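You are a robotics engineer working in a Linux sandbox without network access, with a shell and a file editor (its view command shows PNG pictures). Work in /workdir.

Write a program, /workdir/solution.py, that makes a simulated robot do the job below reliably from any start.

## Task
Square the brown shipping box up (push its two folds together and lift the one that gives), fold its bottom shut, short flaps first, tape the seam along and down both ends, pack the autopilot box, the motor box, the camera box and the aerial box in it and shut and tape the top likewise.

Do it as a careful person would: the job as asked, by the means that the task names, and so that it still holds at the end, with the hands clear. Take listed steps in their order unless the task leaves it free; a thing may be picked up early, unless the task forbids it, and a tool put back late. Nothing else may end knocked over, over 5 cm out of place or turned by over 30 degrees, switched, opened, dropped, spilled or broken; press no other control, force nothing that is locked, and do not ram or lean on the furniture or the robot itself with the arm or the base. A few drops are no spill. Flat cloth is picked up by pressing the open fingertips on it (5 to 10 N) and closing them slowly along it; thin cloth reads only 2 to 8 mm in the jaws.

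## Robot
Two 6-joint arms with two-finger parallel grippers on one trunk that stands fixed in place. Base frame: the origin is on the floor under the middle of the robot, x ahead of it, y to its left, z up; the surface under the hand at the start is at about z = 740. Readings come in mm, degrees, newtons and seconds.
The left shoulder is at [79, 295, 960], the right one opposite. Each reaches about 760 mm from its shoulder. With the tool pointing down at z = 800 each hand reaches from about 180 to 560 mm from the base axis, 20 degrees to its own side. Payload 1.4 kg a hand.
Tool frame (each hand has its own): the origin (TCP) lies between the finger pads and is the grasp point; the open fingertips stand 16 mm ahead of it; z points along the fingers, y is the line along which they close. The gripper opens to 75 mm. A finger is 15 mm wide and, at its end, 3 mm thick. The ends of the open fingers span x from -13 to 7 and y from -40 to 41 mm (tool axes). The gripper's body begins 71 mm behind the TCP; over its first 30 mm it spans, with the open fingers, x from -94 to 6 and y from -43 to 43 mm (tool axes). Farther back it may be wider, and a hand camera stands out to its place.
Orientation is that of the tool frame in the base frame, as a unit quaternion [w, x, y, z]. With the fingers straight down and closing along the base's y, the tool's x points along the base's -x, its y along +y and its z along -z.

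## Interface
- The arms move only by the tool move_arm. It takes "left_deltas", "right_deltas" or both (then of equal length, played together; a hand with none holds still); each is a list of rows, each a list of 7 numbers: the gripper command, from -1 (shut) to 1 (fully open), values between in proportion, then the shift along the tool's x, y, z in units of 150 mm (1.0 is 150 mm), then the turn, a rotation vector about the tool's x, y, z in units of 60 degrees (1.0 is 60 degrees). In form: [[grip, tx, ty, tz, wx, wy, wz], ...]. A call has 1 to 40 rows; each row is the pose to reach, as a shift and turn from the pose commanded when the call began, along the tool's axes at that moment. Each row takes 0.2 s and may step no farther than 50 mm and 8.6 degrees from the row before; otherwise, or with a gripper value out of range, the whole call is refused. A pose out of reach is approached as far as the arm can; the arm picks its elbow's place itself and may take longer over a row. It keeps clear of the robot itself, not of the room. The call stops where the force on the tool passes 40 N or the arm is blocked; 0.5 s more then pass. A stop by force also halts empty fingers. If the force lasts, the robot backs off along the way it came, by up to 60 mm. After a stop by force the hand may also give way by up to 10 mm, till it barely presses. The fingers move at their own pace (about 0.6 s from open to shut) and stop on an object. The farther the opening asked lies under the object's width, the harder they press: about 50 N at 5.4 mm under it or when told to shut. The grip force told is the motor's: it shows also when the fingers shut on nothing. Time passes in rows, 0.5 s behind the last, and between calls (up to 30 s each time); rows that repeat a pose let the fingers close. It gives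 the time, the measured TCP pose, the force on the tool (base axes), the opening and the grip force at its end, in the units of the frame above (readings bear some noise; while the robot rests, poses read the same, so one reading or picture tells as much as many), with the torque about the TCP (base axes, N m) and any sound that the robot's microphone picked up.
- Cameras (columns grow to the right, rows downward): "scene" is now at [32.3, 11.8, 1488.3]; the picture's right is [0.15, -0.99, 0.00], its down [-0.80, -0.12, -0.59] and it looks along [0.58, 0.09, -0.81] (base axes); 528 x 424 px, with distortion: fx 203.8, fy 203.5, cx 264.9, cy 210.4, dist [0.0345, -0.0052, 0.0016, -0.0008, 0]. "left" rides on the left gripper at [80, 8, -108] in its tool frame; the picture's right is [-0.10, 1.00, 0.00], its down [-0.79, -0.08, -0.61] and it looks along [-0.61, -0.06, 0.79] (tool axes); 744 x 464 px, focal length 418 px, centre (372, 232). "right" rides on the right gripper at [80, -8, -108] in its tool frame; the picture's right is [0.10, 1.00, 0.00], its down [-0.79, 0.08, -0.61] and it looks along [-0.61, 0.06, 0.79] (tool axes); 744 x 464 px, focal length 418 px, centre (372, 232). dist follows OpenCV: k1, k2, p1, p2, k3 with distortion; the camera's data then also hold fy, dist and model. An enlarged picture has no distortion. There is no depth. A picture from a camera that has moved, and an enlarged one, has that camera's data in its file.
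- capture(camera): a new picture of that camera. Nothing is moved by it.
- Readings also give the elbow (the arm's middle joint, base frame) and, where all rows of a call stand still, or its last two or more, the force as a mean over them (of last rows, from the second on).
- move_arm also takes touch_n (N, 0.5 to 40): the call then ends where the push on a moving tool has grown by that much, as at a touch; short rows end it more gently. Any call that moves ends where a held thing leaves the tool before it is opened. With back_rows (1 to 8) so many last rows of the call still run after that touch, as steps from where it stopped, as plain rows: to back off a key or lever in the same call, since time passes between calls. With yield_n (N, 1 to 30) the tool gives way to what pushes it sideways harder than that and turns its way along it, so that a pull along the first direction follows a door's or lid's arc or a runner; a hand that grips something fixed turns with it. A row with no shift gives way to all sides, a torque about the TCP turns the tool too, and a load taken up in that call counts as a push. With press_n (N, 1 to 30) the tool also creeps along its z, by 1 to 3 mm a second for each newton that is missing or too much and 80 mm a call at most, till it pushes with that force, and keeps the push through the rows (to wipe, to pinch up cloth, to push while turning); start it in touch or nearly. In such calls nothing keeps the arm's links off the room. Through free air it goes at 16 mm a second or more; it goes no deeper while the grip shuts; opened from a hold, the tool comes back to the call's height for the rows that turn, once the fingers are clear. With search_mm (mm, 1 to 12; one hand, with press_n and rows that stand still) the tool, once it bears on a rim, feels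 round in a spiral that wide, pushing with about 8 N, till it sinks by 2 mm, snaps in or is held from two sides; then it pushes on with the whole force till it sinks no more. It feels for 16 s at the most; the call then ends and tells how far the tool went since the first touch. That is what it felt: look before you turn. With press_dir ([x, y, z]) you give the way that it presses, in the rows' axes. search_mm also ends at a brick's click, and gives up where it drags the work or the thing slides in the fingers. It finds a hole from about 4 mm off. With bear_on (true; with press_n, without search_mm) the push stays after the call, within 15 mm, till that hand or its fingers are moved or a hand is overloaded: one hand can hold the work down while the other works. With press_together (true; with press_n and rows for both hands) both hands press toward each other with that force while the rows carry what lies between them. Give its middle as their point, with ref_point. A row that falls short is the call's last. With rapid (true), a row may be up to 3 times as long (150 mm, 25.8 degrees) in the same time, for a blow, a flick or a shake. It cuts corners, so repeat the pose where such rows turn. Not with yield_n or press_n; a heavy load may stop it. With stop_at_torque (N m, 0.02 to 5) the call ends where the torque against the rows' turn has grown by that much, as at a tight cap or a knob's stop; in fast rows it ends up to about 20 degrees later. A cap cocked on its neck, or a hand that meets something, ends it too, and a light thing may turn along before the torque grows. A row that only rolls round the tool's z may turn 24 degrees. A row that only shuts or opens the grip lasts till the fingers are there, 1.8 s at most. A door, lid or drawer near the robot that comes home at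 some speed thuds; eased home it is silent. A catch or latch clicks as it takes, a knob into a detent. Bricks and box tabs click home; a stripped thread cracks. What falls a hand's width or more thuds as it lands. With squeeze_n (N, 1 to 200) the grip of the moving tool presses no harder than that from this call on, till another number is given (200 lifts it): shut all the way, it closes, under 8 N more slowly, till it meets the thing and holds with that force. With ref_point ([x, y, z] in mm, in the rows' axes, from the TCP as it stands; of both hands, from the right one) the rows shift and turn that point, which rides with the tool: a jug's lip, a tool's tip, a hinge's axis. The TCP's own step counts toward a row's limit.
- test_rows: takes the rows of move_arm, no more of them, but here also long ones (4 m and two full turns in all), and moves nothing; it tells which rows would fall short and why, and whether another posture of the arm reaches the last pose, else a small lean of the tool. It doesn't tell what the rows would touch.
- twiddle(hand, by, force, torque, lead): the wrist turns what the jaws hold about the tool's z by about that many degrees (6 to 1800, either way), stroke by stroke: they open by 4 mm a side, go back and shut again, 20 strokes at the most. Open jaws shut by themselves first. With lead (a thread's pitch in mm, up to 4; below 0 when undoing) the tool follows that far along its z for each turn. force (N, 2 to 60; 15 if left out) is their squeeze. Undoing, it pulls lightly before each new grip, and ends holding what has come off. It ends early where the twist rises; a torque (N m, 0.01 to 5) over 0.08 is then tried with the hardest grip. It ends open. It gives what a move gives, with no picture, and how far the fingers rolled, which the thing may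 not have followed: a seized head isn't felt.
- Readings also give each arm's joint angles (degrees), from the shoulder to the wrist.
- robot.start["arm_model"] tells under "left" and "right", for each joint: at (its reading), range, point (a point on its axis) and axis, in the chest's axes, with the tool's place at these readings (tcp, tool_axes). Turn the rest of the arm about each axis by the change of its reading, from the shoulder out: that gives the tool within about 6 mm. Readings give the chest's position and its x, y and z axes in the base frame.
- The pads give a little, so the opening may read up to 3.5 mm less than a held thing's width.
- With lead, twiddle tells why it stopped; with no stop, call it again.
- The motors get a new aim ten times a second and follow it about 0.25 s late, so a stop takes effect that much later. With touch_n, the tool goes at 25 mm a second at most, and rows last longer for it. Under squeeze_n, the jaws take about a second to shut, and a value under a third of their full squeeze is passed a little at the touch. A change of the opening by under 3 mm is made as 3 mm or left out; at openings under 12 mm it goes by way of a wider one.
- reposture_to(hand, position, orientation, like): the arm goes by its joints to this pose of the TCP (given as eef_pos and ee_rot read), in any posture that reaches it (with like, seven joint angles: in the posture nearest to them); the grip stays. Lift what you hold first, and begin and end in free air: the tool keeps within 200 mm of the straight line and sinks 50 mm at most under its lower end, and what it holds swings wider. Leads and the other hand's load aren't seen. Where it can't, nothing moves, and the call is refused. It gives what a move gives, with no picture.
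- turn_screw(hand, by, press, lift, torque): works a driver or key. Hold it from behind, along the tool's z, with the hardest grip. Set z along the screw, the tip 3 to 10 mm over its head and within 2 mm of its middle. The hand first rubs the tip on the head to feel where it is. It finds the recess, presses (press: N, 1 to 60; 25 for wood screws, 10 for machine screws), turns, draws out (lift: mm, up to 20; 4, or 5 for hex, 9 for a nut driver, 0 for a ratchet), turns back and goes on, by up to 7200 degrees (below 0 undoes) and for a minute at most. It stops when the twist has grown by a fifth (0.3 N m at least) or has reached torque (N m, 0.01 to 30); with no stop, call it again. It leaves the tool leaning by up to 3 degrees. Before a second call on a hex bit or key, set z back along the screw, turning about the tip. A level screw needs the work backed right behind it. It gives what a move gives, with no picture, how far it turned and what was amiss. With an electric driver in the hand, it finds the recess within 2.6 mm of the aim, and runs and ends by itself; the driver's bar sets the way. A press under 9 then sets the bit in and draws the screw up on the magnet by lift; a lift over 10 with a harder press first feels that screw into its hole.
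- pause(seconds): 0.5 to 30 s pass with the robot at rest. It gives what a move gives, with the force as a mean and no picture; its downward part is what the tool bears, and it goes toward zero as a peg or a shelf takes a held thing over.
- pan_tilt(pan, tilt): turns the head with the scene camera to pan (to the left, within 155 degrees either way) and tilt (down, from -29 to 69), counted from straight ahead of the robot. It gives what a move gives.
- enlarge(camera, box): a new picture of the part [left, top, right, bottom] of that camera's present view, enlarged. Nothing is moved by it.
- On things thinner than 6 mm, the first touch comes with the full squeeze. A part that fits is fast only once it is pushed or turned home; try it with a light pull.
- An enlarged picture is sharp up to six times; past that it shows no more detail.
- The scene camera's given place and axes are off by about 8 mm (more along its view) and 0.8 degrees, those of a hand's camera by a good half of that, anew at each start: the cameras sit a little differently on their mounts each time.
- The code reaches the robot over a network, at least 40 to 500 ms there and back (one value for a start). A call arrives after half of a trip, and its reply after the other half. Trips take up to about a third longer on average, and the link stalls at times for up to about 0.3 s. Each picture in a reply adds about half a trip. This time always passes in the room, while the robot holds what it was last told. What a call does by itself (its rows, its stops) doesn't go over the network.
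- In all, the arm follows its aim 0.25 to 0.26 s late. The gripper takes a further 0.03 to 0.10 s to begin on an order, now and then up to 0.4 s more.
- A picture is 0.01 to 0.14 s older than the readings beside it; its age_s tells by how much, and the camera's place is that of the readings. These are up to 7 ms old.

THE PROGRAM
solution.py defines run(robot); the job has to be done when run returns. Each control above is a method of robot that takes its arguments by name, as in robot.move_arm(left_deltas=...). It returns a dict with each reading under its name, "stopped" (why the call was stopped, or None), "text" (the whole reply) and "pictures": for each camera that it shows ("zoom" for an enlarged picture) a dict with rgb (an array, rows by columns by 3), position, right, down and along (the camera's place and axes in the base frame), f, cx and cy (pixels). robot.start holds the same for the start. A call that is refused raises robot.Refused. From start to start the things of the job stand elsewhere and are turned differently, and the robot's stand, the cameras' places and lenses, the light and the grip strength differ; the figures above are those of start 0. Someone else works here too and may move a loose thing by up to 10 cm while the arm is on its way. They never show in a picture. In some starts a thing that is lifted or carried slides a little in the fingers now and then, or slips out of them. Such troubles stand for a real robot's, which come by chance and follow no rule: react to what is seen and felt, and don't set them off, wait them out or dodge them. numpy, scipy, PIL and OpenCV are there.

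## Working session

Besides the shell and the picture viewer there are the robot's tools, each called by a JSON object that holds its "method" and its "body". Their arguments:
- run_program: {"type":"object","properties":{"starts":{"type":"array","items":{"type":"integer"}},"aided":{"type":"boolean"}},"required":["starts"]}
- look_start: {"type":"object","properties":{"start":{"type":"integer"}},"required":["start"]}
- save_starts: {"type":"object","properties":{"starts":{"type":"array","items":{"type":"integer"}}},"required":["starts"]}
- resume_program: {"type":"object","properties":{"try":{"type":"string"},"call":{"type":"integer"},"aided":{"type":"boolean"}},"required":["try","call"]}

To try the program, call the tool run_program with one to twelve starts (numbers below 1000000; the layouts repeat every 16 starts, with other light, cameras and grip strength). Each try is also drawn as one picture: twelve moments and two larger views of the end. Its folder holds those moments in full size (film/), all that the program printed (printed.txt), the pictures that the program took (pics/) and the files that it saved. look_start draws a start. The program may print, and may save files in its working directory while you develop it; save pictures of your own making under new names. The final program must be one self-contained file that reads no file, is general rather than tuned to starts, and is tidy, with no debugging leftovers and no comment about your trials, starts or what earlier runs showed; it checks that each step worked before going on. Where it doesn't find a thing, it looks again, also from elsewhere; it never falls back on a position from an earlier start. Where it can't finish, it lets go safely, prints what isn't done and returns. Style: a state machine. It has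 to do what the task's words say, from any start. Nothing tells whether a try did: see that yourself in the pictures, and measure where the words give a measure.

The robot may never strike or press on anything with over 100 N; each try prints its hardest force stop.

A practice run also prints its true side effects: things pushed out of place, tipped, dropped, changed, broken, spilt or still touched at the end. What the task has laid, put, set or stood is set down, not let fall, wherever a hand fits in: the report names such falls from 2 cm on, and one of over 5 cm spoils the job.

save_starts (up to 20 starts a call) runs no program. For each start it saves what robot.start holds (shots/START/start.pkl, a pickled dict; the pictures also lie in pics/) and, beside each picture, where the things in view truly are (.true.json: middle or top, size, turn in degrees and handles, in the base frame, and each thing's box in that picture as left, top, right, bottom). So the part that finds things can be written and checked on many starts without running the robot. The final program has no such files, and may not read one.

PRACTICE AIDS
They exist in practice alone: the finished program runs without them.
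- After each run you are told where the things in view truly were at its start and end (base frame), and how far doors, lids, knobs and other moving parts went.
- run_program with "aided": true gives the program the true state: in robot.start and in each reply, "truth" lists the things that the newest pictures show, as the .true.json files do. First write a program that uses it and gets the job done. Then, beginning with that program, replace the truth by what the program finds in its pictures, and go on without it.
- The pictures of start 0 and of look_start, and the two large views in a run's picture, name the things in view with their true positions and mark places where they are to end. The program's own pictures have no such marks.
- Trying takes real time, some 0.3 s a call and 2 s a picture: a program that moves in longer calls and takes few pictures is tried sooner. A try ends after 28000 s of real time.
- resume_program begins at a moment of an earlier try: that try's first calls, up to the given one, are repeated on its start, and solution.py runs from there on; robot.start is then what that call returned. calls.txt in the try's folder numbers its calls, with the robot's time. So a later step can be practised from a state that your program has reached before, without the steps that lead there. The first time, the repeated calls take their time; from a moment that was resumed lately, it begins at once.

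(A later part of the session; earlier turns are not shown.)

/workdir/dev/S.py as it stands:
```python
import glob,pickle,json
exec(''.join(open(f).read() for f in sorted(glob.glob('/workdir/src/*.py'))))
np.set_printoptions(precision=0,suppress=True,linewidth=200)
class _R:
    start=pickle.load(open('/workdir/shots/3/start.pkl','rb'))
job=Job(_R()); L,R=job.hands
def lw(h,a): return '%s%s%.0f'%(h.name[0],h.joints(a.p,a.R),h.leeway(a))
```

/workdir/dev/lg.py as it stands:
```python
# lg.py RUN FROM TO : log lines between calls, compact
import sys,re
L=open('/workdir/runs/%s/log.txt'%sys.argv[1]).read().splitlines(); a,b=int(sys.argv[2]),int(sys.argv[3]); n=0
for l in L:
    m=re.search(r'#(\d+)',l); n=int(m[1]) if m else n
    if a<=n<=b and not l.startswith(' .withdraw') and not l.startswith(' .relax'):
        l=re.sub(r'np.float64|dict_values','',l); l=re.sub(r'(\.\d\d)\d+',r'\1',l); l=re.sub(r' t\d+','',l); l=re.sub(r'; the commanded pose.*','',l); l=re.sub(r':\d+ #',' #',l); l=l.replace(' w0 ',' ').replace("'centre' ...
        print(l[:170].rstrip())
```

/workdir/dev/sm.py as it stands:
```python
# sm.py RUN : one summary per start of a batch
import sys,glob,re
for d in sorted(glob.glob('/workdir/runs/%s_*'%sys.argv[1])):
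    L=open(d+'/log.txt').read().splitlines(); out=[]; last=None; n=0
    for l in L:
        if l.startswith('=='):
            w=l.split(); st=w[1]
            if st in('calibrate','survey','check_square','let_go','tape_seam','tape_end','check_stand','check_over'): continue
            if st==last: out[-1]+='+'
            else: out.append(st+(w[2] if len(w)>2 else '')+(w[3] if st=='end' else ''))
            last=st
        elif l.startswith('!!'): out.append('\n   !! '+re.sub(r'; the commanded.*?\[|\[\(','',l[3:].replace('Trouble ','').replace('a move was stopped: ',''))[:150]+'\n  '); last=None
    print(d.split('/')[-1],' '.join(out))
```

{"method": "run_program", "body": {"starts": [19,21,23,24,26,28], "aided": true}}

```text
start 19: the program ran to its end; ended at 1127 s after 678 calls; force stops 0; side effects: none; picture: runs/085_start19/film.png
truly, at the start (base frame, mm): brown shipping box middle [433.0, -65.0, 742.0], turned -90.0 degrees; autopilot box middle [334.0, 151.0, 755.0], turned 113.0 degrees; brown shipping box inside top [389.0, -65.0, 818.0], turned -90.0 degrees; motor box middle [576.0, 229.0, 760.0], turned 79.0 degrees; camera box middle [478.0, 144.0, 757.0], turned 5.0 degrees; aerial box middle [615.0, 132.0, 755.0], turned -86.0 degrees; brown shipping box left bottom flap middle [348.0, -29.0, 748.0], turned to 0.0 degrees (shut 90.0, open 0.0); brown shipping box front bottom flap middle [344.0, -65.0, 742.0], turned to 0.0 degrees (shut 90.0, open 0.0); brown shipping box left wall middle [433.0, -29.0, 748.0], turned to 2.0 degrees (shut 90.0, open 0.0); brown shipping box back bottom flap middle [344.0, -215.0, 751.0], turned to 0.0 degrees (shut 90.0, open 0.0); brown shipping box left top flap middle [518.0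, -29.0, 748.0], turned to 0.0 degrees (shut 90.0, open 0.0); brown shipping box back wall middle [433.0, -214.0, 751.0], turned to 178.0 degrees (shut 90.0, open 0.0); brown shipping box front top flap middle [522.0, -65.0, 742.0], turned to 0.0 degrees (shut 90.0, open 0.0); brown shipping box back top flap middle [522.0, -214.0, 751.0], turned to 0.0 degrees (shut 90.0, open 0.0)
truly, at the end (base frame, mm): brown shipping box middle [502.0, -51.0, 792.0], turned -37.0 degrees; brown shipping box inside top [456.0, -113.0, 748.0], turned -37.0 degrees; camera box middle [483.0, -181.0, 765.0], turned -33.0 degrees; aerial box middle [525.0, -112.0, 762.0], turned 150.0 degrees
truly, parts that move: brown shipping box left bottom flap turns from 90 (shut) to 0 (open) degrees: 0 at the start, -0.1 to 153.2 on the way, 89.7 at the end; brown shipping box front bottom flap turns from 90 (shut) to 0 (open) degrees: 0 at the start, 0 to 90.3 on the way, 90 at the end; brown shipping box left wall turns from 90 (shut) to 0 (open) degrees: 2 at the start, 2 to 135 on the way, 90.3 at the end; brown shipping box back bottom flap turns from 90 (shut) to 0 (open) degrees: 0 at the start, 0 to 90.4 on the way, 90 at the end; brown shipping box left top flap turns from 90 (shut) to 0 (open) degrees: 0 at the start, 0 to 143.6 on the way, 90 at the end; brown shipping box back wall turns from 90 (shut) to 0 (open) degrees: 178 at the start, 45 to 178 on the way, 89.7 at the end; brown shipping box front top flap turns from 90 (shut) to 0 (open) degrees: 0 at the start, 0 to 90.3 on the way, 90.3 at the end; brown shipping box back top flap turns from 90 (shut) to 0 (open) degrees: 0 at the start, -0.5 to 90.3 on the way, 90 at the end

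start 21: the program ran to its end; ended at 907 s after 597 calls; force stops 0; side effects: none; picture: runs/085_start21/film.png
truly, at the start (base frame, mm): brown shipping box middle [365.0, -161.0, 742.0], turned -78.0 degrees; autopilot box middle [351.0, 182.0, 755.0], turned -93.0 degrees; brown shipping box inside top [321.0, -170.0, 818.0], turned -78.0 degrees; motor box middle [647.0, 125.0, 760.0], turned 15.0 degrees; camera box middle [528.0, 95.0, 757.0], turned -65.0 degrees; aerial box middle [477.0, 302.0, 755.0], turned -38.0 degrees; brown shipping box left wall middle [357.0, -126.0, 748.0], turned to 2.0 degrees (shut 90.0, open 0.0); brown shipping box left bottom flap middle [274.0, -144.0, 748.0], turned to 0.0 degrees (shut 90.0, open 0.0); brown shipping box front bottom flap middle [278.0, -179.0, 742.0], turned to 0.0 degrees (shut 90.0, open 0.0); brown shipping box left top flap middle [441.0, -109.0, 748.0], turned to 0.0 degrees (shut 90.0, open 0.0); brown shipping box front top flap middle [452.0, -142.0, 742.0], turned to 0.0 degrees (shut 90.0, open 0.0); brown shipping box back wall middle [396.0, -307.0, 751.0], turned to 178.0 degrees (shut 90.0, open 0.0); brown shipping box back bottom flap middle [309.0, -326.0, 751.0], turned to 0.0 degrees (shut 90.0, open 0.0); brown shipping box back top flap middle [483.0, -289.0, 751.0], turned to 0.0 degrees (shut 90.0, open 0.0); red tape gun middle [447.0, -536.0, 769.0], turned -1.0 degrees; leaflet middle [767.0, -231.0, 873.0], turned -103.0 degrees
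truly, at the end (base frame, mm): brown shipping box middle [356.0, 15.0, 866.0], turned -88.0 degrees; autopilot box middle [282.0, 265.0, 755.0], turned 90.0 degrees; brown shipping box inside top [432.0, 18.0, 911.0], turned -88.0 degrees; motor box middle [647.0, 125.0, 760.0], turned 15.0 degrees; camera box middle [283.0, 368.0, 757.0], turned -90.0 degrees; aerial box middle [477.0, 302.0, 755.0], turned -38.0 degrees
truly, parts that move: brown shipping box left wall turns from 90 (shut) to 0 (open) degrees: 2 at the start, 2 to 135 on the way, 87.4 at the end; brown shipping box left bottom flap turns from 90 (shut) to 0 (open) degrees: 0 at the start, -0.7 to 152.1 on the way, 89.7 at the end; brown shipping box front bottom flap turns from 90 (shut) to 0 (open) degrees: 0 at the start, -0.9 to 90.3 on the way, 89.7 at the end; brown shipping box left top flap turns from 90 (shut) to 0 (open) degrees: 0 at the start, 0 to 0 on the way, -0 at the end; brown shipping box front top flap turns from 90 (shut) to 0 (open) degrees: 0 at the start, -0.6 to 7 on the way, 0.4 at the end; brown shipping box back wall turns from 90 (shut) to 0 (open) degrees: 178 at the start, 45 to 178 on the way, 92.6 at the end; brown shipping box back bottom flap turns from 90 (shut) to 0 (open) degrees: 0 at the start, 0 to 90.4 on the way, 89.3 at the end; brown shipping box back top flap turns from 90 (shut) to 0 (open) degrees: 0 at the start, -0.4 to 1.9 on the way, 0.1 at the end
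not done: pack the small boxes, shut its top, tape its top, put the tape gun back

start 23: the program ran to its end; ended at 700 s after 477 calls; force stops 0; side effects: spares carton front bottom is still touched; picture: runs/085_start23/film.png
truly, at the start (base frame, mm): brown shipping box middle [517.0, -102.0, 742.0], turned -82.0 degrees; autopilot box middle [574.0, 237.0, 755.0], turned 15.0 degrees; brown shipping box inside top [473.0, -108.0, 818.0], turned -82.0 degrees; motor box middle [379.0, 159.0, 760.0], turned -34.0 degrees; camera box middle [491.0, 109.0, 757.0], turned 153.0 degrees; aerial box middle [611.0, 132.0, 755.0], turned 28.0 degrees; brown shipping box left bottom flap middle [428.0, -78.0, 748.0], turned to 0.0 degrees (shut 90.0, open 0.0); brown shipping box front bottom flap middle [429.0, -114.0, 742.0], turned to 0.0 degrees (shut 90.0, open 0.0); brown shipping box left wall middle [512.0, -67.0, 748.0], turned to 2.0 degrees (shut 90.0, open 0.0); brown shipping box back bottom flap middle [449.0, -262.0, 751.0], turned to 0.0 degrees (shut 90.0, open 0.0); brown shipping box left top flap middle [596.0, -55.0, 748.0], turned to 0.0 degrees (shut 90.0, open 0.0); brown shipping box back wall middle [537.0, -250.0, 751.0], turned to 178.0 degrees (shut 90.0, open 0.0); brown shipping box front top flap middle [605.0, -90.0, 742.0], turned to 0.0 degrees (shut 90.0, open 0.0)
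truly, at the end (base frame, mm): brown shipping box middle [486.0, -23.0, 866.0], turned -89.0 degrees; autopilot box middle [574.0, 237.0, 755.0], turned 15.0 degrees; brown shipping box inside top [563.0, -22.0, 911.0], turned -89.0 degrees; motor box middle [360.0, 263.0, 760.0], turned -89.0 degrees; camera box middle [452.0, 260.0, 757.0], turned -89.0 degrees; aerial box middle [354.0, 346.0, 755.0], turned 93.0 degrees; brown shipping box front bottom flap middle [524.0, -22.0, 917.0], turned to 90.1 degrees (shut 90.0, open 0.0); brown shipping box left bottom flap middle [560.0, 49.0, 913.0], turned to 89.8 degrees (shut 90.0, open 0.0); brown shipping box back bottom flap middle [601.0, -28.0, 917.0], turned to 90.1 degrees (shut 90.0, open 0.0); brown shipping box right bottom flap middle [565.0, -99.0, 913.0], turned to 89.8 degrees (shut 90.0, open 0.0); brown shipping box left wall middle [561.0, 87.0, 866.0], turned to 87.4 degrees (shut 90.0, open 0.0); brown shipping box back wall middle [640.0, -27.0, 866.0], turned to 92.6 degrees (shut 90.0, open 0.0); brown shipping box right wall middle [564.0, -137.0, 866.0], turned to 87.4 degrees (shut 90.0, open 0.0); brown shipping box front top flap middle [486.0, -23.0, 778.0], turned to -0.2 degrees (shut 90.0, open 0.0); brown shipping box left top flap middle [561.0, 87.0, 782.0], turned to -0.0 degrees (shut 90.0, open 0.0); brown shipping box right top flap middle [564.0, -137.0, 782.0], turned to -0.1 degrees (shut 90.0, open 0.0)
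truly, parts that move: brown shipping box left bottom flap turns from 90 (shut) to 0 (open) degrees: 0 at the start, -0.6 to 151.2 on the way, 89.8 at the end; brown shipping box front bottom flap turns from 90 (shut) to 0 (open) degrees: 0 at the start, -0.5 to 90.3 on the way, 90.1 at the end; brown shipping box left wall turns from 90 (shut) to 0 (open) degrees: 2 at the start, 2 to 135 on the way, 87.4 at the end; brown shipping box back bottom flap turns from 90 (shut) to 0 (open) degrees: 0 at the start, 0 to 90.3 on the way, 90.1 at the end; brown shipping box left top flap turns from 90 (shut) to 0 (open) degrees: 0 at the start, 0 to 0 on the way, -0 at the end; brown shipping box back wall turns from 90 (shut) to 0 (open) degrees: 178 at the start, 45 to 178 on the way, 92.6 at the end; brown shipping box front top flap turns from 90 (shut) to 0 (open) degrees: 0 at the start, -3.8 to 6.6 on the way, -0.2 at the end; brown shipping box back top flap turns from 90 (shut) to 0 (open) degrees: 0 at the start, -0.2 to 2.5 on the way, 1 at the end
ready_gun: a move was stopped: stopped in row 4 (right hand): the arm was blocked (hand on something outside); the commanded pose is now the measured one
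stand: a short flap was missed
stand: a short flap was missed

start 24: the program ran to its end; ended at 1122 s after 801 calls; force stops 0; side effects: none; picture: runs/085_start24/film.png
truly, at the start (base frame, mm): brown shipping box middle [432.0, -5.0, 742.0], turned -74.0 degrees; autopilot box middle [319.0, 205.0, 755.0], turned -103.0 degrees; brown shipping box inside top [389.0, -17.0, 818.0], turned -74.0 degrees; motor box middle [700.0, 182.0, 760.0], turned 86.0 degrees; camera box middle [434.0, 303.0, 757.0], turned -150.0 degrees; aerial box middle [536.0, 271.0, 755.0], turned 127.0 degrees; brown shipping box front bottom flap middle [346.0, -28.0, 742.0], turned to 0.0 degrees (shut 90.0, open 0.0); brown shipping box left bottom flap middle [341.0, 6.0, 748.0], turned to 0.0 degrees (shut 90.0, open 0.0); brown shipping box back bottom flap middle [387.0, -173.0, 751.0], turned to 0.0 degrees (shut 90.0, open 0.0); brown shipping box left wall middle [423.0, 29.0, 748.0], turned to 2.0 degrees (shut 90.0, open 0.0); brown shipping box back wall middle [472.0, -149.0, 751.0], turned to 178.0 degrees (shut 90.0, open 0.0); brown shipping box left top flap middle [504.0, 52.0, 748.0], turned to 0.0 degrees (shut 90.0, open 0.0); brown shipping box front top flap middle [518.0, 19.0, 742.0], turned to 0.0 degrees (shut 90.0, open 0.0); brown shipping box back top flap middle [558.0, -125.0, 751.0], turned to 0.0 degrees (shut 90.0, open 0.0)
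truly, at the end (base frame, mm): brown shipping box middle [505.0, -55.0, 792.0], turned -36.0 degrees; brown shipping box inside top [460.0, -117.0, 748.0], turned -36.0 degrees; camera box middle [485.0, -182.0, 765.0], turned 148.0 degrees; aerial box middle [528.0, -115.0, 762.0], turned 149.0 degrees
truly, parts that move: brown shipping box front bottom flap turns from 90 (shut) to 0 (open) degrees: 0 at the start, 0 to 90.3 on the way, 90 at the end; brown shipping box left bottom flap turns from 90 (shut) to 0 (open) degrees: 0 at the start, -0.4 to 151.6 on the way, 89.7 at the end; brown shipping box back bottom flap turns from 90 (shut) to 0 (open) degrees: 0 at the start, -0.6 to 90.3 on the way, 90 at the end; brown shipping box left wall turns from 90 (shut) to 0 (open) degrees: 2 at the start, 2 to 135 on the way, 90.3 at the end; brown shipping box back wall turns from 90 (shut) to 0 (open) degrees: 178 at the start, 45 to 178 on the way, 89.7 at the end; brown shipping box left top flap turns from 90 (shut) to 0 (open) degrees: 0 at the start, 0 to 143.5 on the way, 90 at the end; brown shipping box front top flap turns from 90 (shut) to 0 (open) degrees: 0 at the start, -1.1 to 90.3 on the way, 90.3 at the end; brown shipping box back top flap turns from 90 (shut) to 0 (open) degrees: 0 at the start, -0.5 to 90.3 on the way, 90 at the end

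start 26: the program ran to its end; ended at 852 s after 611 calls; force stops 0; side effects: none; picture: runs/085_start26/film.png
truly, at the start (base frame, mm): autopilot box middle [303.0, 138.0, 755.0], turned -158.0 degrees; brown shipping box inside top [340.0, -159.0, 818.0], turned -5.0 degrees; motor box middle [379.0, 233.0, 760.0], turned -9.0 degrees; camera box middle [422.0, 124.0, 757.0], turned -176.0 degrees; aerial box middle [539.0, 126.0, 755.0], turned 7.0 degrees; brown shipping box left wall middle [309.0, -111.0, 748.0], turned to 2.0 degrees (shut 90.0, open 0.0); brown shipping box left bottom flap middle [301.0, -196.0, 748.0], turned to 0.0 degrees (shut 90.0, open 0.0); brown shipping box front bottom flap middle [336.0, -203.0, 742.0], turned to 0.0 degrees (shut 90.0, open 0.0); brown shipping box left top flap middle [317.0, -26.0, 748.0], turned to 0.0 degrees (shut 90.0, open 0.0); brown shipping box front top flap middle [352.0, -26.0, 742.0], turned to 0.0 degrees (shut 90.0, open 0.0); brown shipping box back wall middle [493.0, -128.0, 751.0], turned to 178.0 degrees (shut 90.0, open 0.0); brown shipping box back bottom flap middle [485.0, -217.0, 751.0], turned to 0.0 degrees (shut 90.0, open 0.0); brown shipping box back top flap middle [502.0, -40.0, 751.0], turned to 0.0 degrees (shut 90.0, open 0.0); brown shipping box right top flap middle [536.0, -47.0, 744.0], turned to -0.0 degrees (shut 90.0, open 0.0); red tape gun middle [414.0, -470.0, 769.0], turned -10.0 degrees
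truly, at the end (base frame, mm): brown shipping box middle [447.0, 24.0, 793.0], turned -87.0 degrees; autopilot box middle [402.0, 73.0, 762.0], turned -90.0 degrees; camera box middle [333.0, -51.0, 765.0], turned 98.0 degrees; aerial box middle [409.0, -33.0, 762.0], turned 98.0 degrees; brown shipping box right top flap middle [375.0, -94.0, 877.0], turned to 1.3 degrees (shut 90.0, open 0.0); brown shipping box left top flap middle [365.0, 128.0, 877.0], turned to 1.3 degrees (shut 90.0, open 0.0); brown shipping box front top flap middle [445.0, 23.0, 881.0], turned to 2.7 degrees (shut 90.0, open 0.0); brown shipping box right wall middle [375.0, -95.0, 793.0], turned to 87.5 degrees (shut 90.0, open 0.0); brown shipping box left wall middle [365.0, 129.0, 793.0], turned to 87.5 degrees (shut 90.0, open 0.0); brown shipping box back top flap middle [294.0, 10.0, 881.0], turned to -0.2 degrees (shut 90.0, open 0.0); brown shipping box right bottom flap middle [372.0, -57.0, 746.0], turned to 89.7 degrees (shut 90.0, open 0.0); brown shipping box left bottom flap middle [369.0, 91.0, 746.0], turned to 89.7 degrees (shut 90.0, open 0.0); brown shipping box back wall middle [294.0, 10.0, 792.0], turned to 92.5 degrees (shut 90.0, open 0.0); brown shipping box front bottom flap middle [409.0, 22.0, 742.0], turned to 89.9 degrees (shut 90.0, open 0.0); brown shipping box back bottom flap middle [332.0, 12.0, 742.0], turned to 89.9 degrees (shut 90.0, open 0.0); red tape gun middle [474.0, -431.0, 769.0], turned 55.0 degrees
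truly, parts that move: brown shipping box left wall turns from 90 (shut) to 0 (open) degrees: 2 at the start, 2 to 135 on the way, 87.5 at the end; brown shipping box left bottom flap turns from 90 (shut) to 0 (open) degrees: 0 at the start, -0.9 to 151.3 on the way, 89.7 at the end; brown shipping box front bottom flap turns from 90 (shut) to 0 (open) degrees: 0 at the start, 0 to 90.3 on the way, 89.9 at the end; brown shipping box left top flap turns from 90 (shut) to 0 (open) degrees: 0 at the start, 0 to 2.5 on the way, 1.3 at the end; brown shipping box front top flap turns from 90 (shut) to 0 (open) degrees: 0 at the start, -0.1 to 11.4 on the way, 2.7 at the end; brown shipping box back wall turns from 90 (shut) to 0 (open) degrees: 178 at the start, 45 to 178 on the way, 92.5 at the end; brown shipping box back bottom flap turns from 90 (shut) to 0 (open) degrees: 0 at the start, -1.1 to 90.4 on the way, 89.9 at the end; brown shipping box back top flap turns from 90 (shut) to 0 (open) degrees: 0 at the start, -0.4 to 1.7 on the way, -0.2 at the end
short_flaps: a short flap does not follow the finger
short_flaps: a short flap does not follow the finger
short_flaps: a short flap does not follow the finger

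start 28: the program ran to its end; ended at 1034 s after 721 calls; force stops 0; side effects: none; picture: runs/085_start28/film.png
truly, at the start (base frame, mm): brown shipping box middle [460.0, 26.0, 742.0], turned -81.0 degrees; autopilot box middle [297.0, 362.0, 755.0], turned 94.0 degrees; brown shipping box inside top [416.0, 19.0, 818.0], turned -81.0 degrees; motor box middle [429.0, 304.0, 760.0], turned -36.0 degrees; camera box middle [603.0, 285.0, 757.0], turned -61.0 degrees; aerial box middle [256.0, 121.0, 755.0], turned -14.0 degrees; brown shipping box left bottom flap middle [370.0, 47.0, 748.0], turned to 0.0 degrees (shut 90.0, open 0.0); brown shipping box front bottom flap middle [372.0, 12.0, 742.0], turned to 0.0 degrees (shut 90.0, open 0.0); brown shipping box back bottom flap middle [397.0, -136.0, 751.0], turned to 0.0 degrees (shut 90.0, open 0.0); brown shipping box left wall middle [454.0, 61.0, 748.0], turned to 2.0 degrees (shut 90.0, open 0.0); brown shipping box back wall middle [485.0, -122.0, 751.0], turned to 178.0 degrees (shut 90.0, open 0.0); brown shipping box left top flap middle [538.0, 75.0, 748.0], turned to 0.0 degrees (shut 90.0, open 0.0); brown shipping box front top flap middle [547.0, 41.0, 742.0], turned to 0.0 degrees (shut 90.0, open 0.0); brown shipping box back top flap middle [572.0, -107.0, 751.0], turned to 0.0 degrees (shut 90.0, open 0.0)
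truly, at the end (base frame, mm): brown shipping box middle [510.0, -56.0, 792.0], turned -37.0 degrees; brown shipping box inside top [464.0, -118.0, 748.0], turned -37.0 degrees; camera box middle [487.0, -193.0, 765.0], turned -37.0 degrees; aerial box middle [530.0, -118.0, 762.0], turned -34.0 degrees; red tape gun middle [441.0, -507.0, 769.0], turned 27.0 degrees
truly, parts that move: brown shipping box left bottom flap turns from 90 (shut) to 0 (open) degrees: 0 at the start, -0.7 to 154.2 on the way, 89.7 at the end; brown shipping box front bottom flap turns from 90 (shut) to 0 (open) degrees: 0 at the start, -1.5 to 90.4 on the way, 90 at the end; brown shipping box back bottom flap turns from 90 (shut) to 0 (open) degrees: 0 at the start, -1.5 to 90.4 on the way, 90 at the end; brown shipping box left wall turns from 90 (shut) to 0 (open) degrees: 2 at the start, 2 to 135 on the way, 90.3 at the end; brown shipping box back wall turns from 90 (shut) to 0 (open) degrees: 178 at the start, 45 to 178 on the way, 89.7 at the end; brown shipping box left top flap turns from 90 (shut) to 0 (open) degrees: 0 at the start, 0 to 143.4 on the way, 90 at the end; brown shipping box front top flap turns from 90 (shut) to 0 (open) degrees: 0 at the start, -0.1 to 90.3 on the way, 90.3 at the end; brown shipping box back top flap turns from 90 (shut) to 0 (open) degrees: 0 at the start, -1.8 to 90.3 on the way, 90 at the end
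square: the right hand is held up
square: the right hand is held up
```

```bash
cd /workdir; python3 dev/sm.py 085
```

```text
085_start19 clear#38+++ drag#88+ square#95 overbend#113 stand#134 short_flaps#156 ready_gun#175+ swivel#190+ long_flaps#201 hold#223 tape#235 check_tape#346 turn#354+ turn_over#361 pack#379+++++ short_flaps#477 ready_gun#495 swivel#497+ long_flaps#506 hold#529 tape#542 check_tape#648 stow_gun#657+ finish#675 end#678t1126
085_start21 clear#38++ drag#69+ square#76 overbend#94 stand#115 short_flaps#134 ready_gun#154+ swivel#169+ long_flaps#180 hold#203 tape#215 check_tape#330 turn#339+ turn_over#346 turn#363 turn_over#365 turn#379 turn_over#381 turn#395 turn_over#397 turn#411 turn_over#413 turn#430 turn_over#432 turn#446 turn_over#448 turn#463 turn_over#465 turn#479 turn_over#481 turn#495 turn_over#497 turn#511 turn_over#513 turn#527 turn_over#529 turn#543 turn_over#545 turn#560 turn_over#562 turn#576 turn_over#578 end#597t907
085_start23 clear#38+++ drag#85+ square#93 overbend#115 stand#134 short_flaps#154 ready_gun#173 
   !! stopped in row 4 (right hand): the arm was blocked (hand on something outside)('ready_gun', 1604), ('move_gun', 1594), ('do', 395)]
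   ready_gun#184+ swivel#203+ long_flaps#216 hold#240 tape#255 check_tape#367 turn#375+ turn_over#382 stand#399 
   !! a short flap was missed 'stand', 1337)]
   stand#415 
   !! a short flap was missed 'stand', 1337)]
   pack#428++++ 
   !! the left hand is held up 'pack', 1776), ('slide', 1431), ('do', 398)]
   end#477t700
085_start24 clear#38+ drag#56+ square#64 overbend#85 stand#106 short_flaps#122 ready_gun#140+ swivel#155+ long_flaps#167 hold#190 tape#205 check_tape#313 turn#322+ turn_over#329 pack#344++++++ short_flaps#453 ready_gun#471 swivel#473+ long_flaps#486 hold#509 tape#523 check_tape#630 ready_gun#638 swivel#640 hold#640 tape#656 check_tape#771 stow_gun#780+ finish#798 end#801t1122
085_start26 clear#38+++ drag#83++ square#97 overbend#116 stand#134 short_flaps#155 ready_gun#175+ swivel#195+ long_flaps#205 hold#230 tape#245 check_tape#357 turn#366+ turn_over#373 turn#388 turn_over#390 turn#404 turn_over#406 turn#420 turn_over#422 turn#439 turn_over#441 pack#457+++++ short_flaps#551 
   !! a short flap does not follow the finger 'short_flaps', 1485)]
   short_flaps#566 
   !! a short flap does not follow the finger 'short_flaps', 1485)]
   short_flaps#582 
   !! a short flap does not follow the finger 'short_flaps', 1485)]
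   short_flaps#598 
   !! a short flap does not follow the finger 'short_flaps', 1485)]
   end#611t852
085_start28 clear#38+ drag#59++ square#71 
   !! the right hand is held up 'square', 1266), ('do', 398)]
   drag#91+ square#98 
   !! the right hand is held up 'square', 1266), ('do', 398)]
   drag#119+ square#126 overbend#153 stand#171 short_flaps#192 ready_gun#212+ swivel#232+ long_flaps#242 hold#266 tape#278 check_tape#388 turn#395+ turn_over#402 pack#419++++ short_flaps#508 ready_gun#527 swivel#529+ long_flaps#541 hold#564 tape#579 check_tape#695 stow_gun#704+ finish#718 end#721t1033
```

View /workdir/runs/085_start19/film.png

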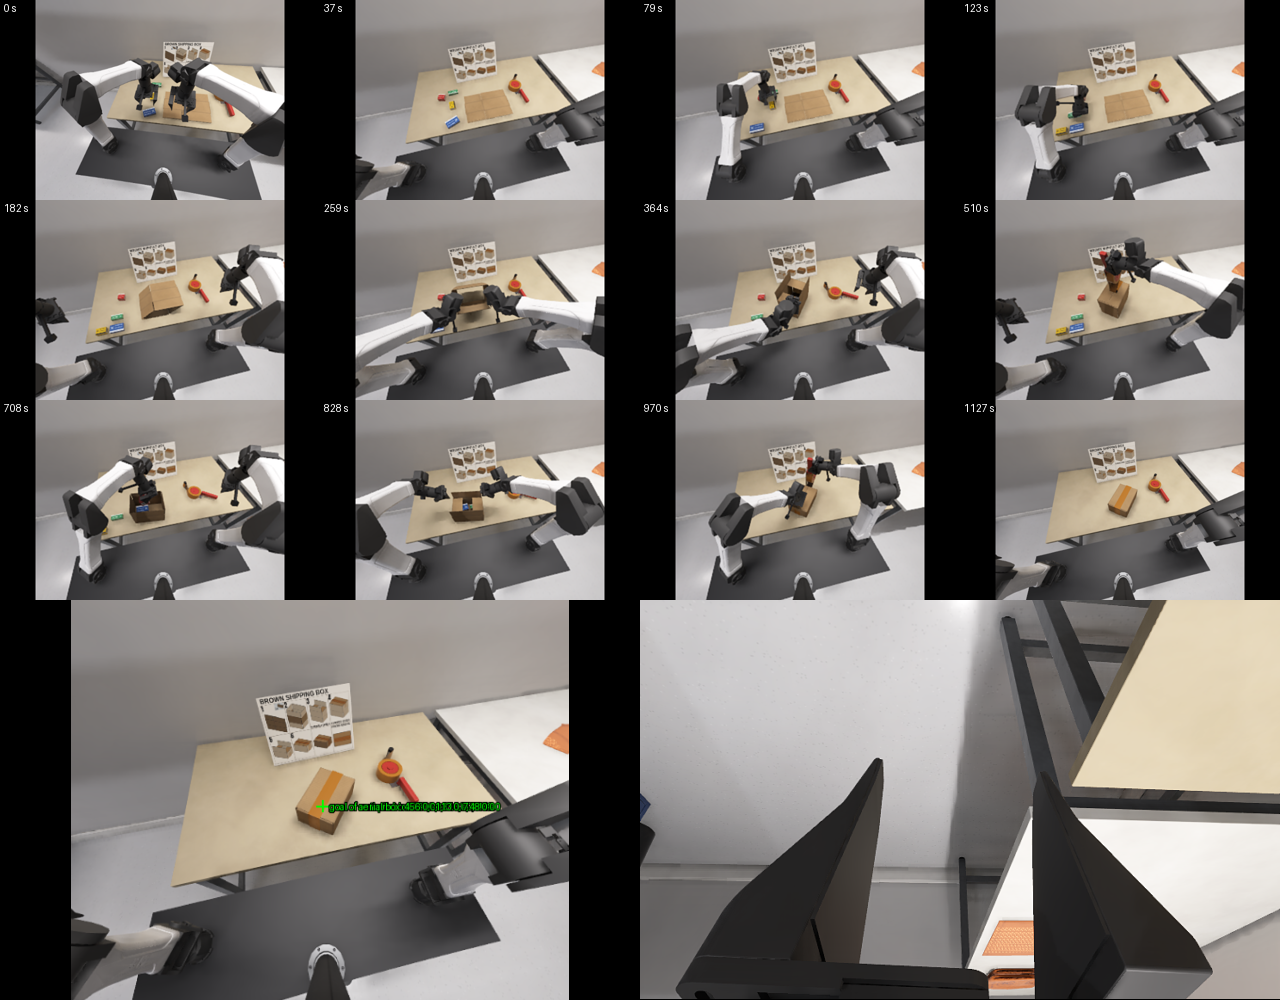

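```bash
cd /workdir; cp -r src bak/src_0020; for s in 19 21 23 24 26 28; do echo $s; grep -h -A0 "snap.*\(hang\|roll\)" runs/085_start$s/log.txt | head -6 | sed 's/.*snap \(#[0-9]*\) \([a-z]*\).*{/\1 \2 /; s/.0,/,/g; s/.centre.: //' | paste - -; done; python3 dev/lg.py 085_start21 339 365
```

```text
19
#372 hang [413, 20, 884.0], 'yaw': -91, 'tilt': 114}	--
#374 roll [472, 18, 799.0], 'yaw': -93, 'tilt': 90}	
21
#356 hang [310, 15, 945.0], 'yaw': -87, 'tilt': 104}	--
#358 roll [374, 13, 878.0], 'yaw': -88, 'tilt': 94}	--
#372 hang [302, 17, 934.0], 'yaw': -88, 'tilt': 91}	--
23
#393 hang [310, 11, 945.0], 'yaw': -86, 'tilt': 105}	--
#395 roll [375, 14, 877.0], 'yaw': -87, 'tilt': 94}	
24
#337 hang [411, 16, 881.0], 'yaw': -91, 'tilt': 116}	--
#339 roll [471, 14, 797.0], 'yaw': -92, 'tilt': 92}	
26
#381 hang [311, 15, 946.0], 'yaw': -87, 'tilt': 104}	--
#383 roll [374, 12, 875.0], 'yaw': -87, 'tilt': 93}	--
#397 hang [312, 16, 946.0], 'yaw': -89, 'tilt': 104}	--
28
#412 hang [420, 18, 920.0], 'yaw': -90, 'tilt': 148}	--
#414 roll [493, 16, 801.0], 'yaw': -91, 'tilt': 93}	
== turn #339
 see #341 shipping ok [0.92] (455 -55 -35) [177 90 90 90] err(4 -2 0) back_b=90 front_b=90 leftW=88 left_b=90 right_b=92
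 .turn #342 L[550 4 940] e[-3 -1 -2] r1 F[-3 2 0] R[328 -95 943] e[-2 0 1] r0 F[0 -1 -1]
 see #343 shipping NO [0.9] (455 -55 -35) [177 90 90 90] err(4 -2 0) back_b=90 front_b=90 leftW=88 left_b=90 right_b=92
 .turn #344 L[569 -45 933] e[-1 2 -9] r1 F[-5 1 -2] R[324 -32 941] e[-1 0 -1] r0 F[1 0 -2]
== turn #344
 see #346 shipping ok [0.92] (452 -55 -65) [177 90 90 90] err(3 -2 -2) back_b=90 front_b=90 leftW=88 left_b=90 right_b=92
== turn_over #346
 .turn_over #347 L[373 64 890] e[0 1 0] r0 F[-1 1 1] R[493 -191 889] e[-2 0 -1] r0 F[-5 -1 0]
 see #348 shipping NO [0.92] (452 -55 -65) [177 90 90 90] err(3 -2 -2) back_b=90 front_b=90 leftW=88 left_b=90 right_b=92
 .turn_over #349 L[377 56 828] e[0 1 -2] r0 F[-1 1 1] R[489 -182 831] e[-1 1 1] r0 F[-1 0 1]
 .turn_over #354 L[385 35 833] e[0 -3 4] r1 F[-3 8 0] R[478 -163 826] e[-4 2 -3] r1 F[6 -8 -1]
 .turn_over #355 L[357 126 897] e[1 -2 2] r1 F[0 7 0] R[355 -96 896] e[-1 2 1] r1 F[3 -8 0]
 snap #356 hang back_b=90 front_b=90 leftW=88 left_b=90 right_b=92 {[310, 15, 945.0], 'yaw': -87, 'tilt': 104}
 .turn_over #357 L[429 124 838] e[0 -4 5] r1 F[-6 6 2] R[426 -97 833] e[-3 1 0] r1 F[-2 -7 0]
 snap #358 roll back_b=90 front_b=90 leftW=88 left_b=90 right_b=92 {[374, 13, 878.0], 'yaw': -88, 'tilt': 94}
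 .turn_over #359 L[412 164 839] e[2 1 2] r1 F[2 0 -1] R[409 -134 836] e[-1 -1 -1] r0 F[3 1 0]
== check_over #359
 outlines [(0.87), (0.83)]
 see #362 shipping ok [0.87] (429 15 -88) [177 90 90 90] err(0 -2 0) front_b=90 leftW=88 left_b=90 right_b=92
 taped 999999999999999999999999999999999999999999999999999
== turn #363
 see #365 shipping ok [0.87] (429 15 -88) [177 90 90 90] err(0 -2 0) front_b=90 leftW=88 left_b=90 right_b=92
== turn_over #365
```

```bash
cd /workdir; cat dev/P.py | head -30; cat dev/pn.py; grep -A2 "== check_over" runs/085_start{19,23,24,28}/log.txt runs/078_start19/log.txt | grep -v "==\|^--" | cut -c1-150; grep -A3 "== check_over" runs/085_start23/log.txt | tail -2 | cut -c1-200
```

```text
exec(open('/workdir/dev/S.py').read())
from PIL import Image
np.set_printoptions(precision=1)
def pic(f):
    d=json.load(open(f[:-4]+'.json')); d['rgb']=np.array(Image.open(f).convert('RGB')); return d
def draw(v,d,solids,out='/workdir/mont.png'):
    im=d['rgb'].copy()
    for s in solids: cv2.polylines(im,[cv2.convexHull(np.int32(v.pixels(s)))],True,(255,0,255),1)
    Image.fromarray(im).save(out)
"""pn.py TRY CALL -> picture files taken at that call"""
import sys,glob,json,re
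t,c=sys.argv[1],int(sys.argv[2])
calls=[l.split() for l in open(f'/workdir/runs/{t}/calls.txt') if l[0].isdigit()]
k=sum(1 for l in calls if int(l[0])<=c and l[3] in ('enlarge','capture'))
P=sorted(f for f in glob.glob(f'/workdir/runs/{t}/pics/*.png') if '/000_' not in f)
print(P[k-1])
runs/085_start19/log.txt- .withdraw:879 #376 t623 L[305 415 998] e[-2 1 2] r0 F[2 0 -1] w0 R[304 -421 1001] e[-1 -1 -1] r0 F[-1 1 -3] w0 
runs/085_start19/log.txt- outlines [np.float64(0.91), np.float64(0.82)]
runs/085_start23/log.txt- .withdraw:879 #397 t565 L[310 419 1003] e[-2 0 1] r1 F[3 1 1] w0 R[304 -417 999] e[-1 0 0] r0 F[-1 0 -3] w0 
runs/085_start23/log.txt- outlines [np.float64(0.83), np.float64(0.84)]
runs/085_start24/log.txt- .withdraw:879 #341 t484 L[305 413 995] e[-1 0 0] r0 F[0 -1 -1] w0 R[303 -408 994] e[-1 -1 3] r0 F[0 2 -2] w0 
runs/085_start24/log.txt- outlines [np.float64(0.88), np.float64(0.85)]
runs/085_start28/log.txt- .withdraw:879 #416 t601 L[309 413 998] e[1 1 2] r0 F[-2 -2 -3] w0 R[307 -417 1001] e[1 1 1] r0 F[0 0 -2] w0 
runs/085_start28/log.txt- outlines [np.float64(0.86), np.float64(0.82)]
runs/078_start19/log.txt- .withdraw:874 #381 t630 L[307 412 997] e[0 -1 0] r0 F[-3 -1 -4] w0 R[304 -419 1004] e[-2 1 1] r0 F[-1 1 -3] w0 
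runs/078_start19/log.txt- outlines [np.float64(0.85), np.float64(0.94)]
 outlines [np.float64(0.83), np.float64(0.84)]
 see #399 shipping ok [0.84] (476 19 -87) [91 4] err(122 6 0) back_b=90 front_b=90 leftW=87 left_b=90 right_b=90
```

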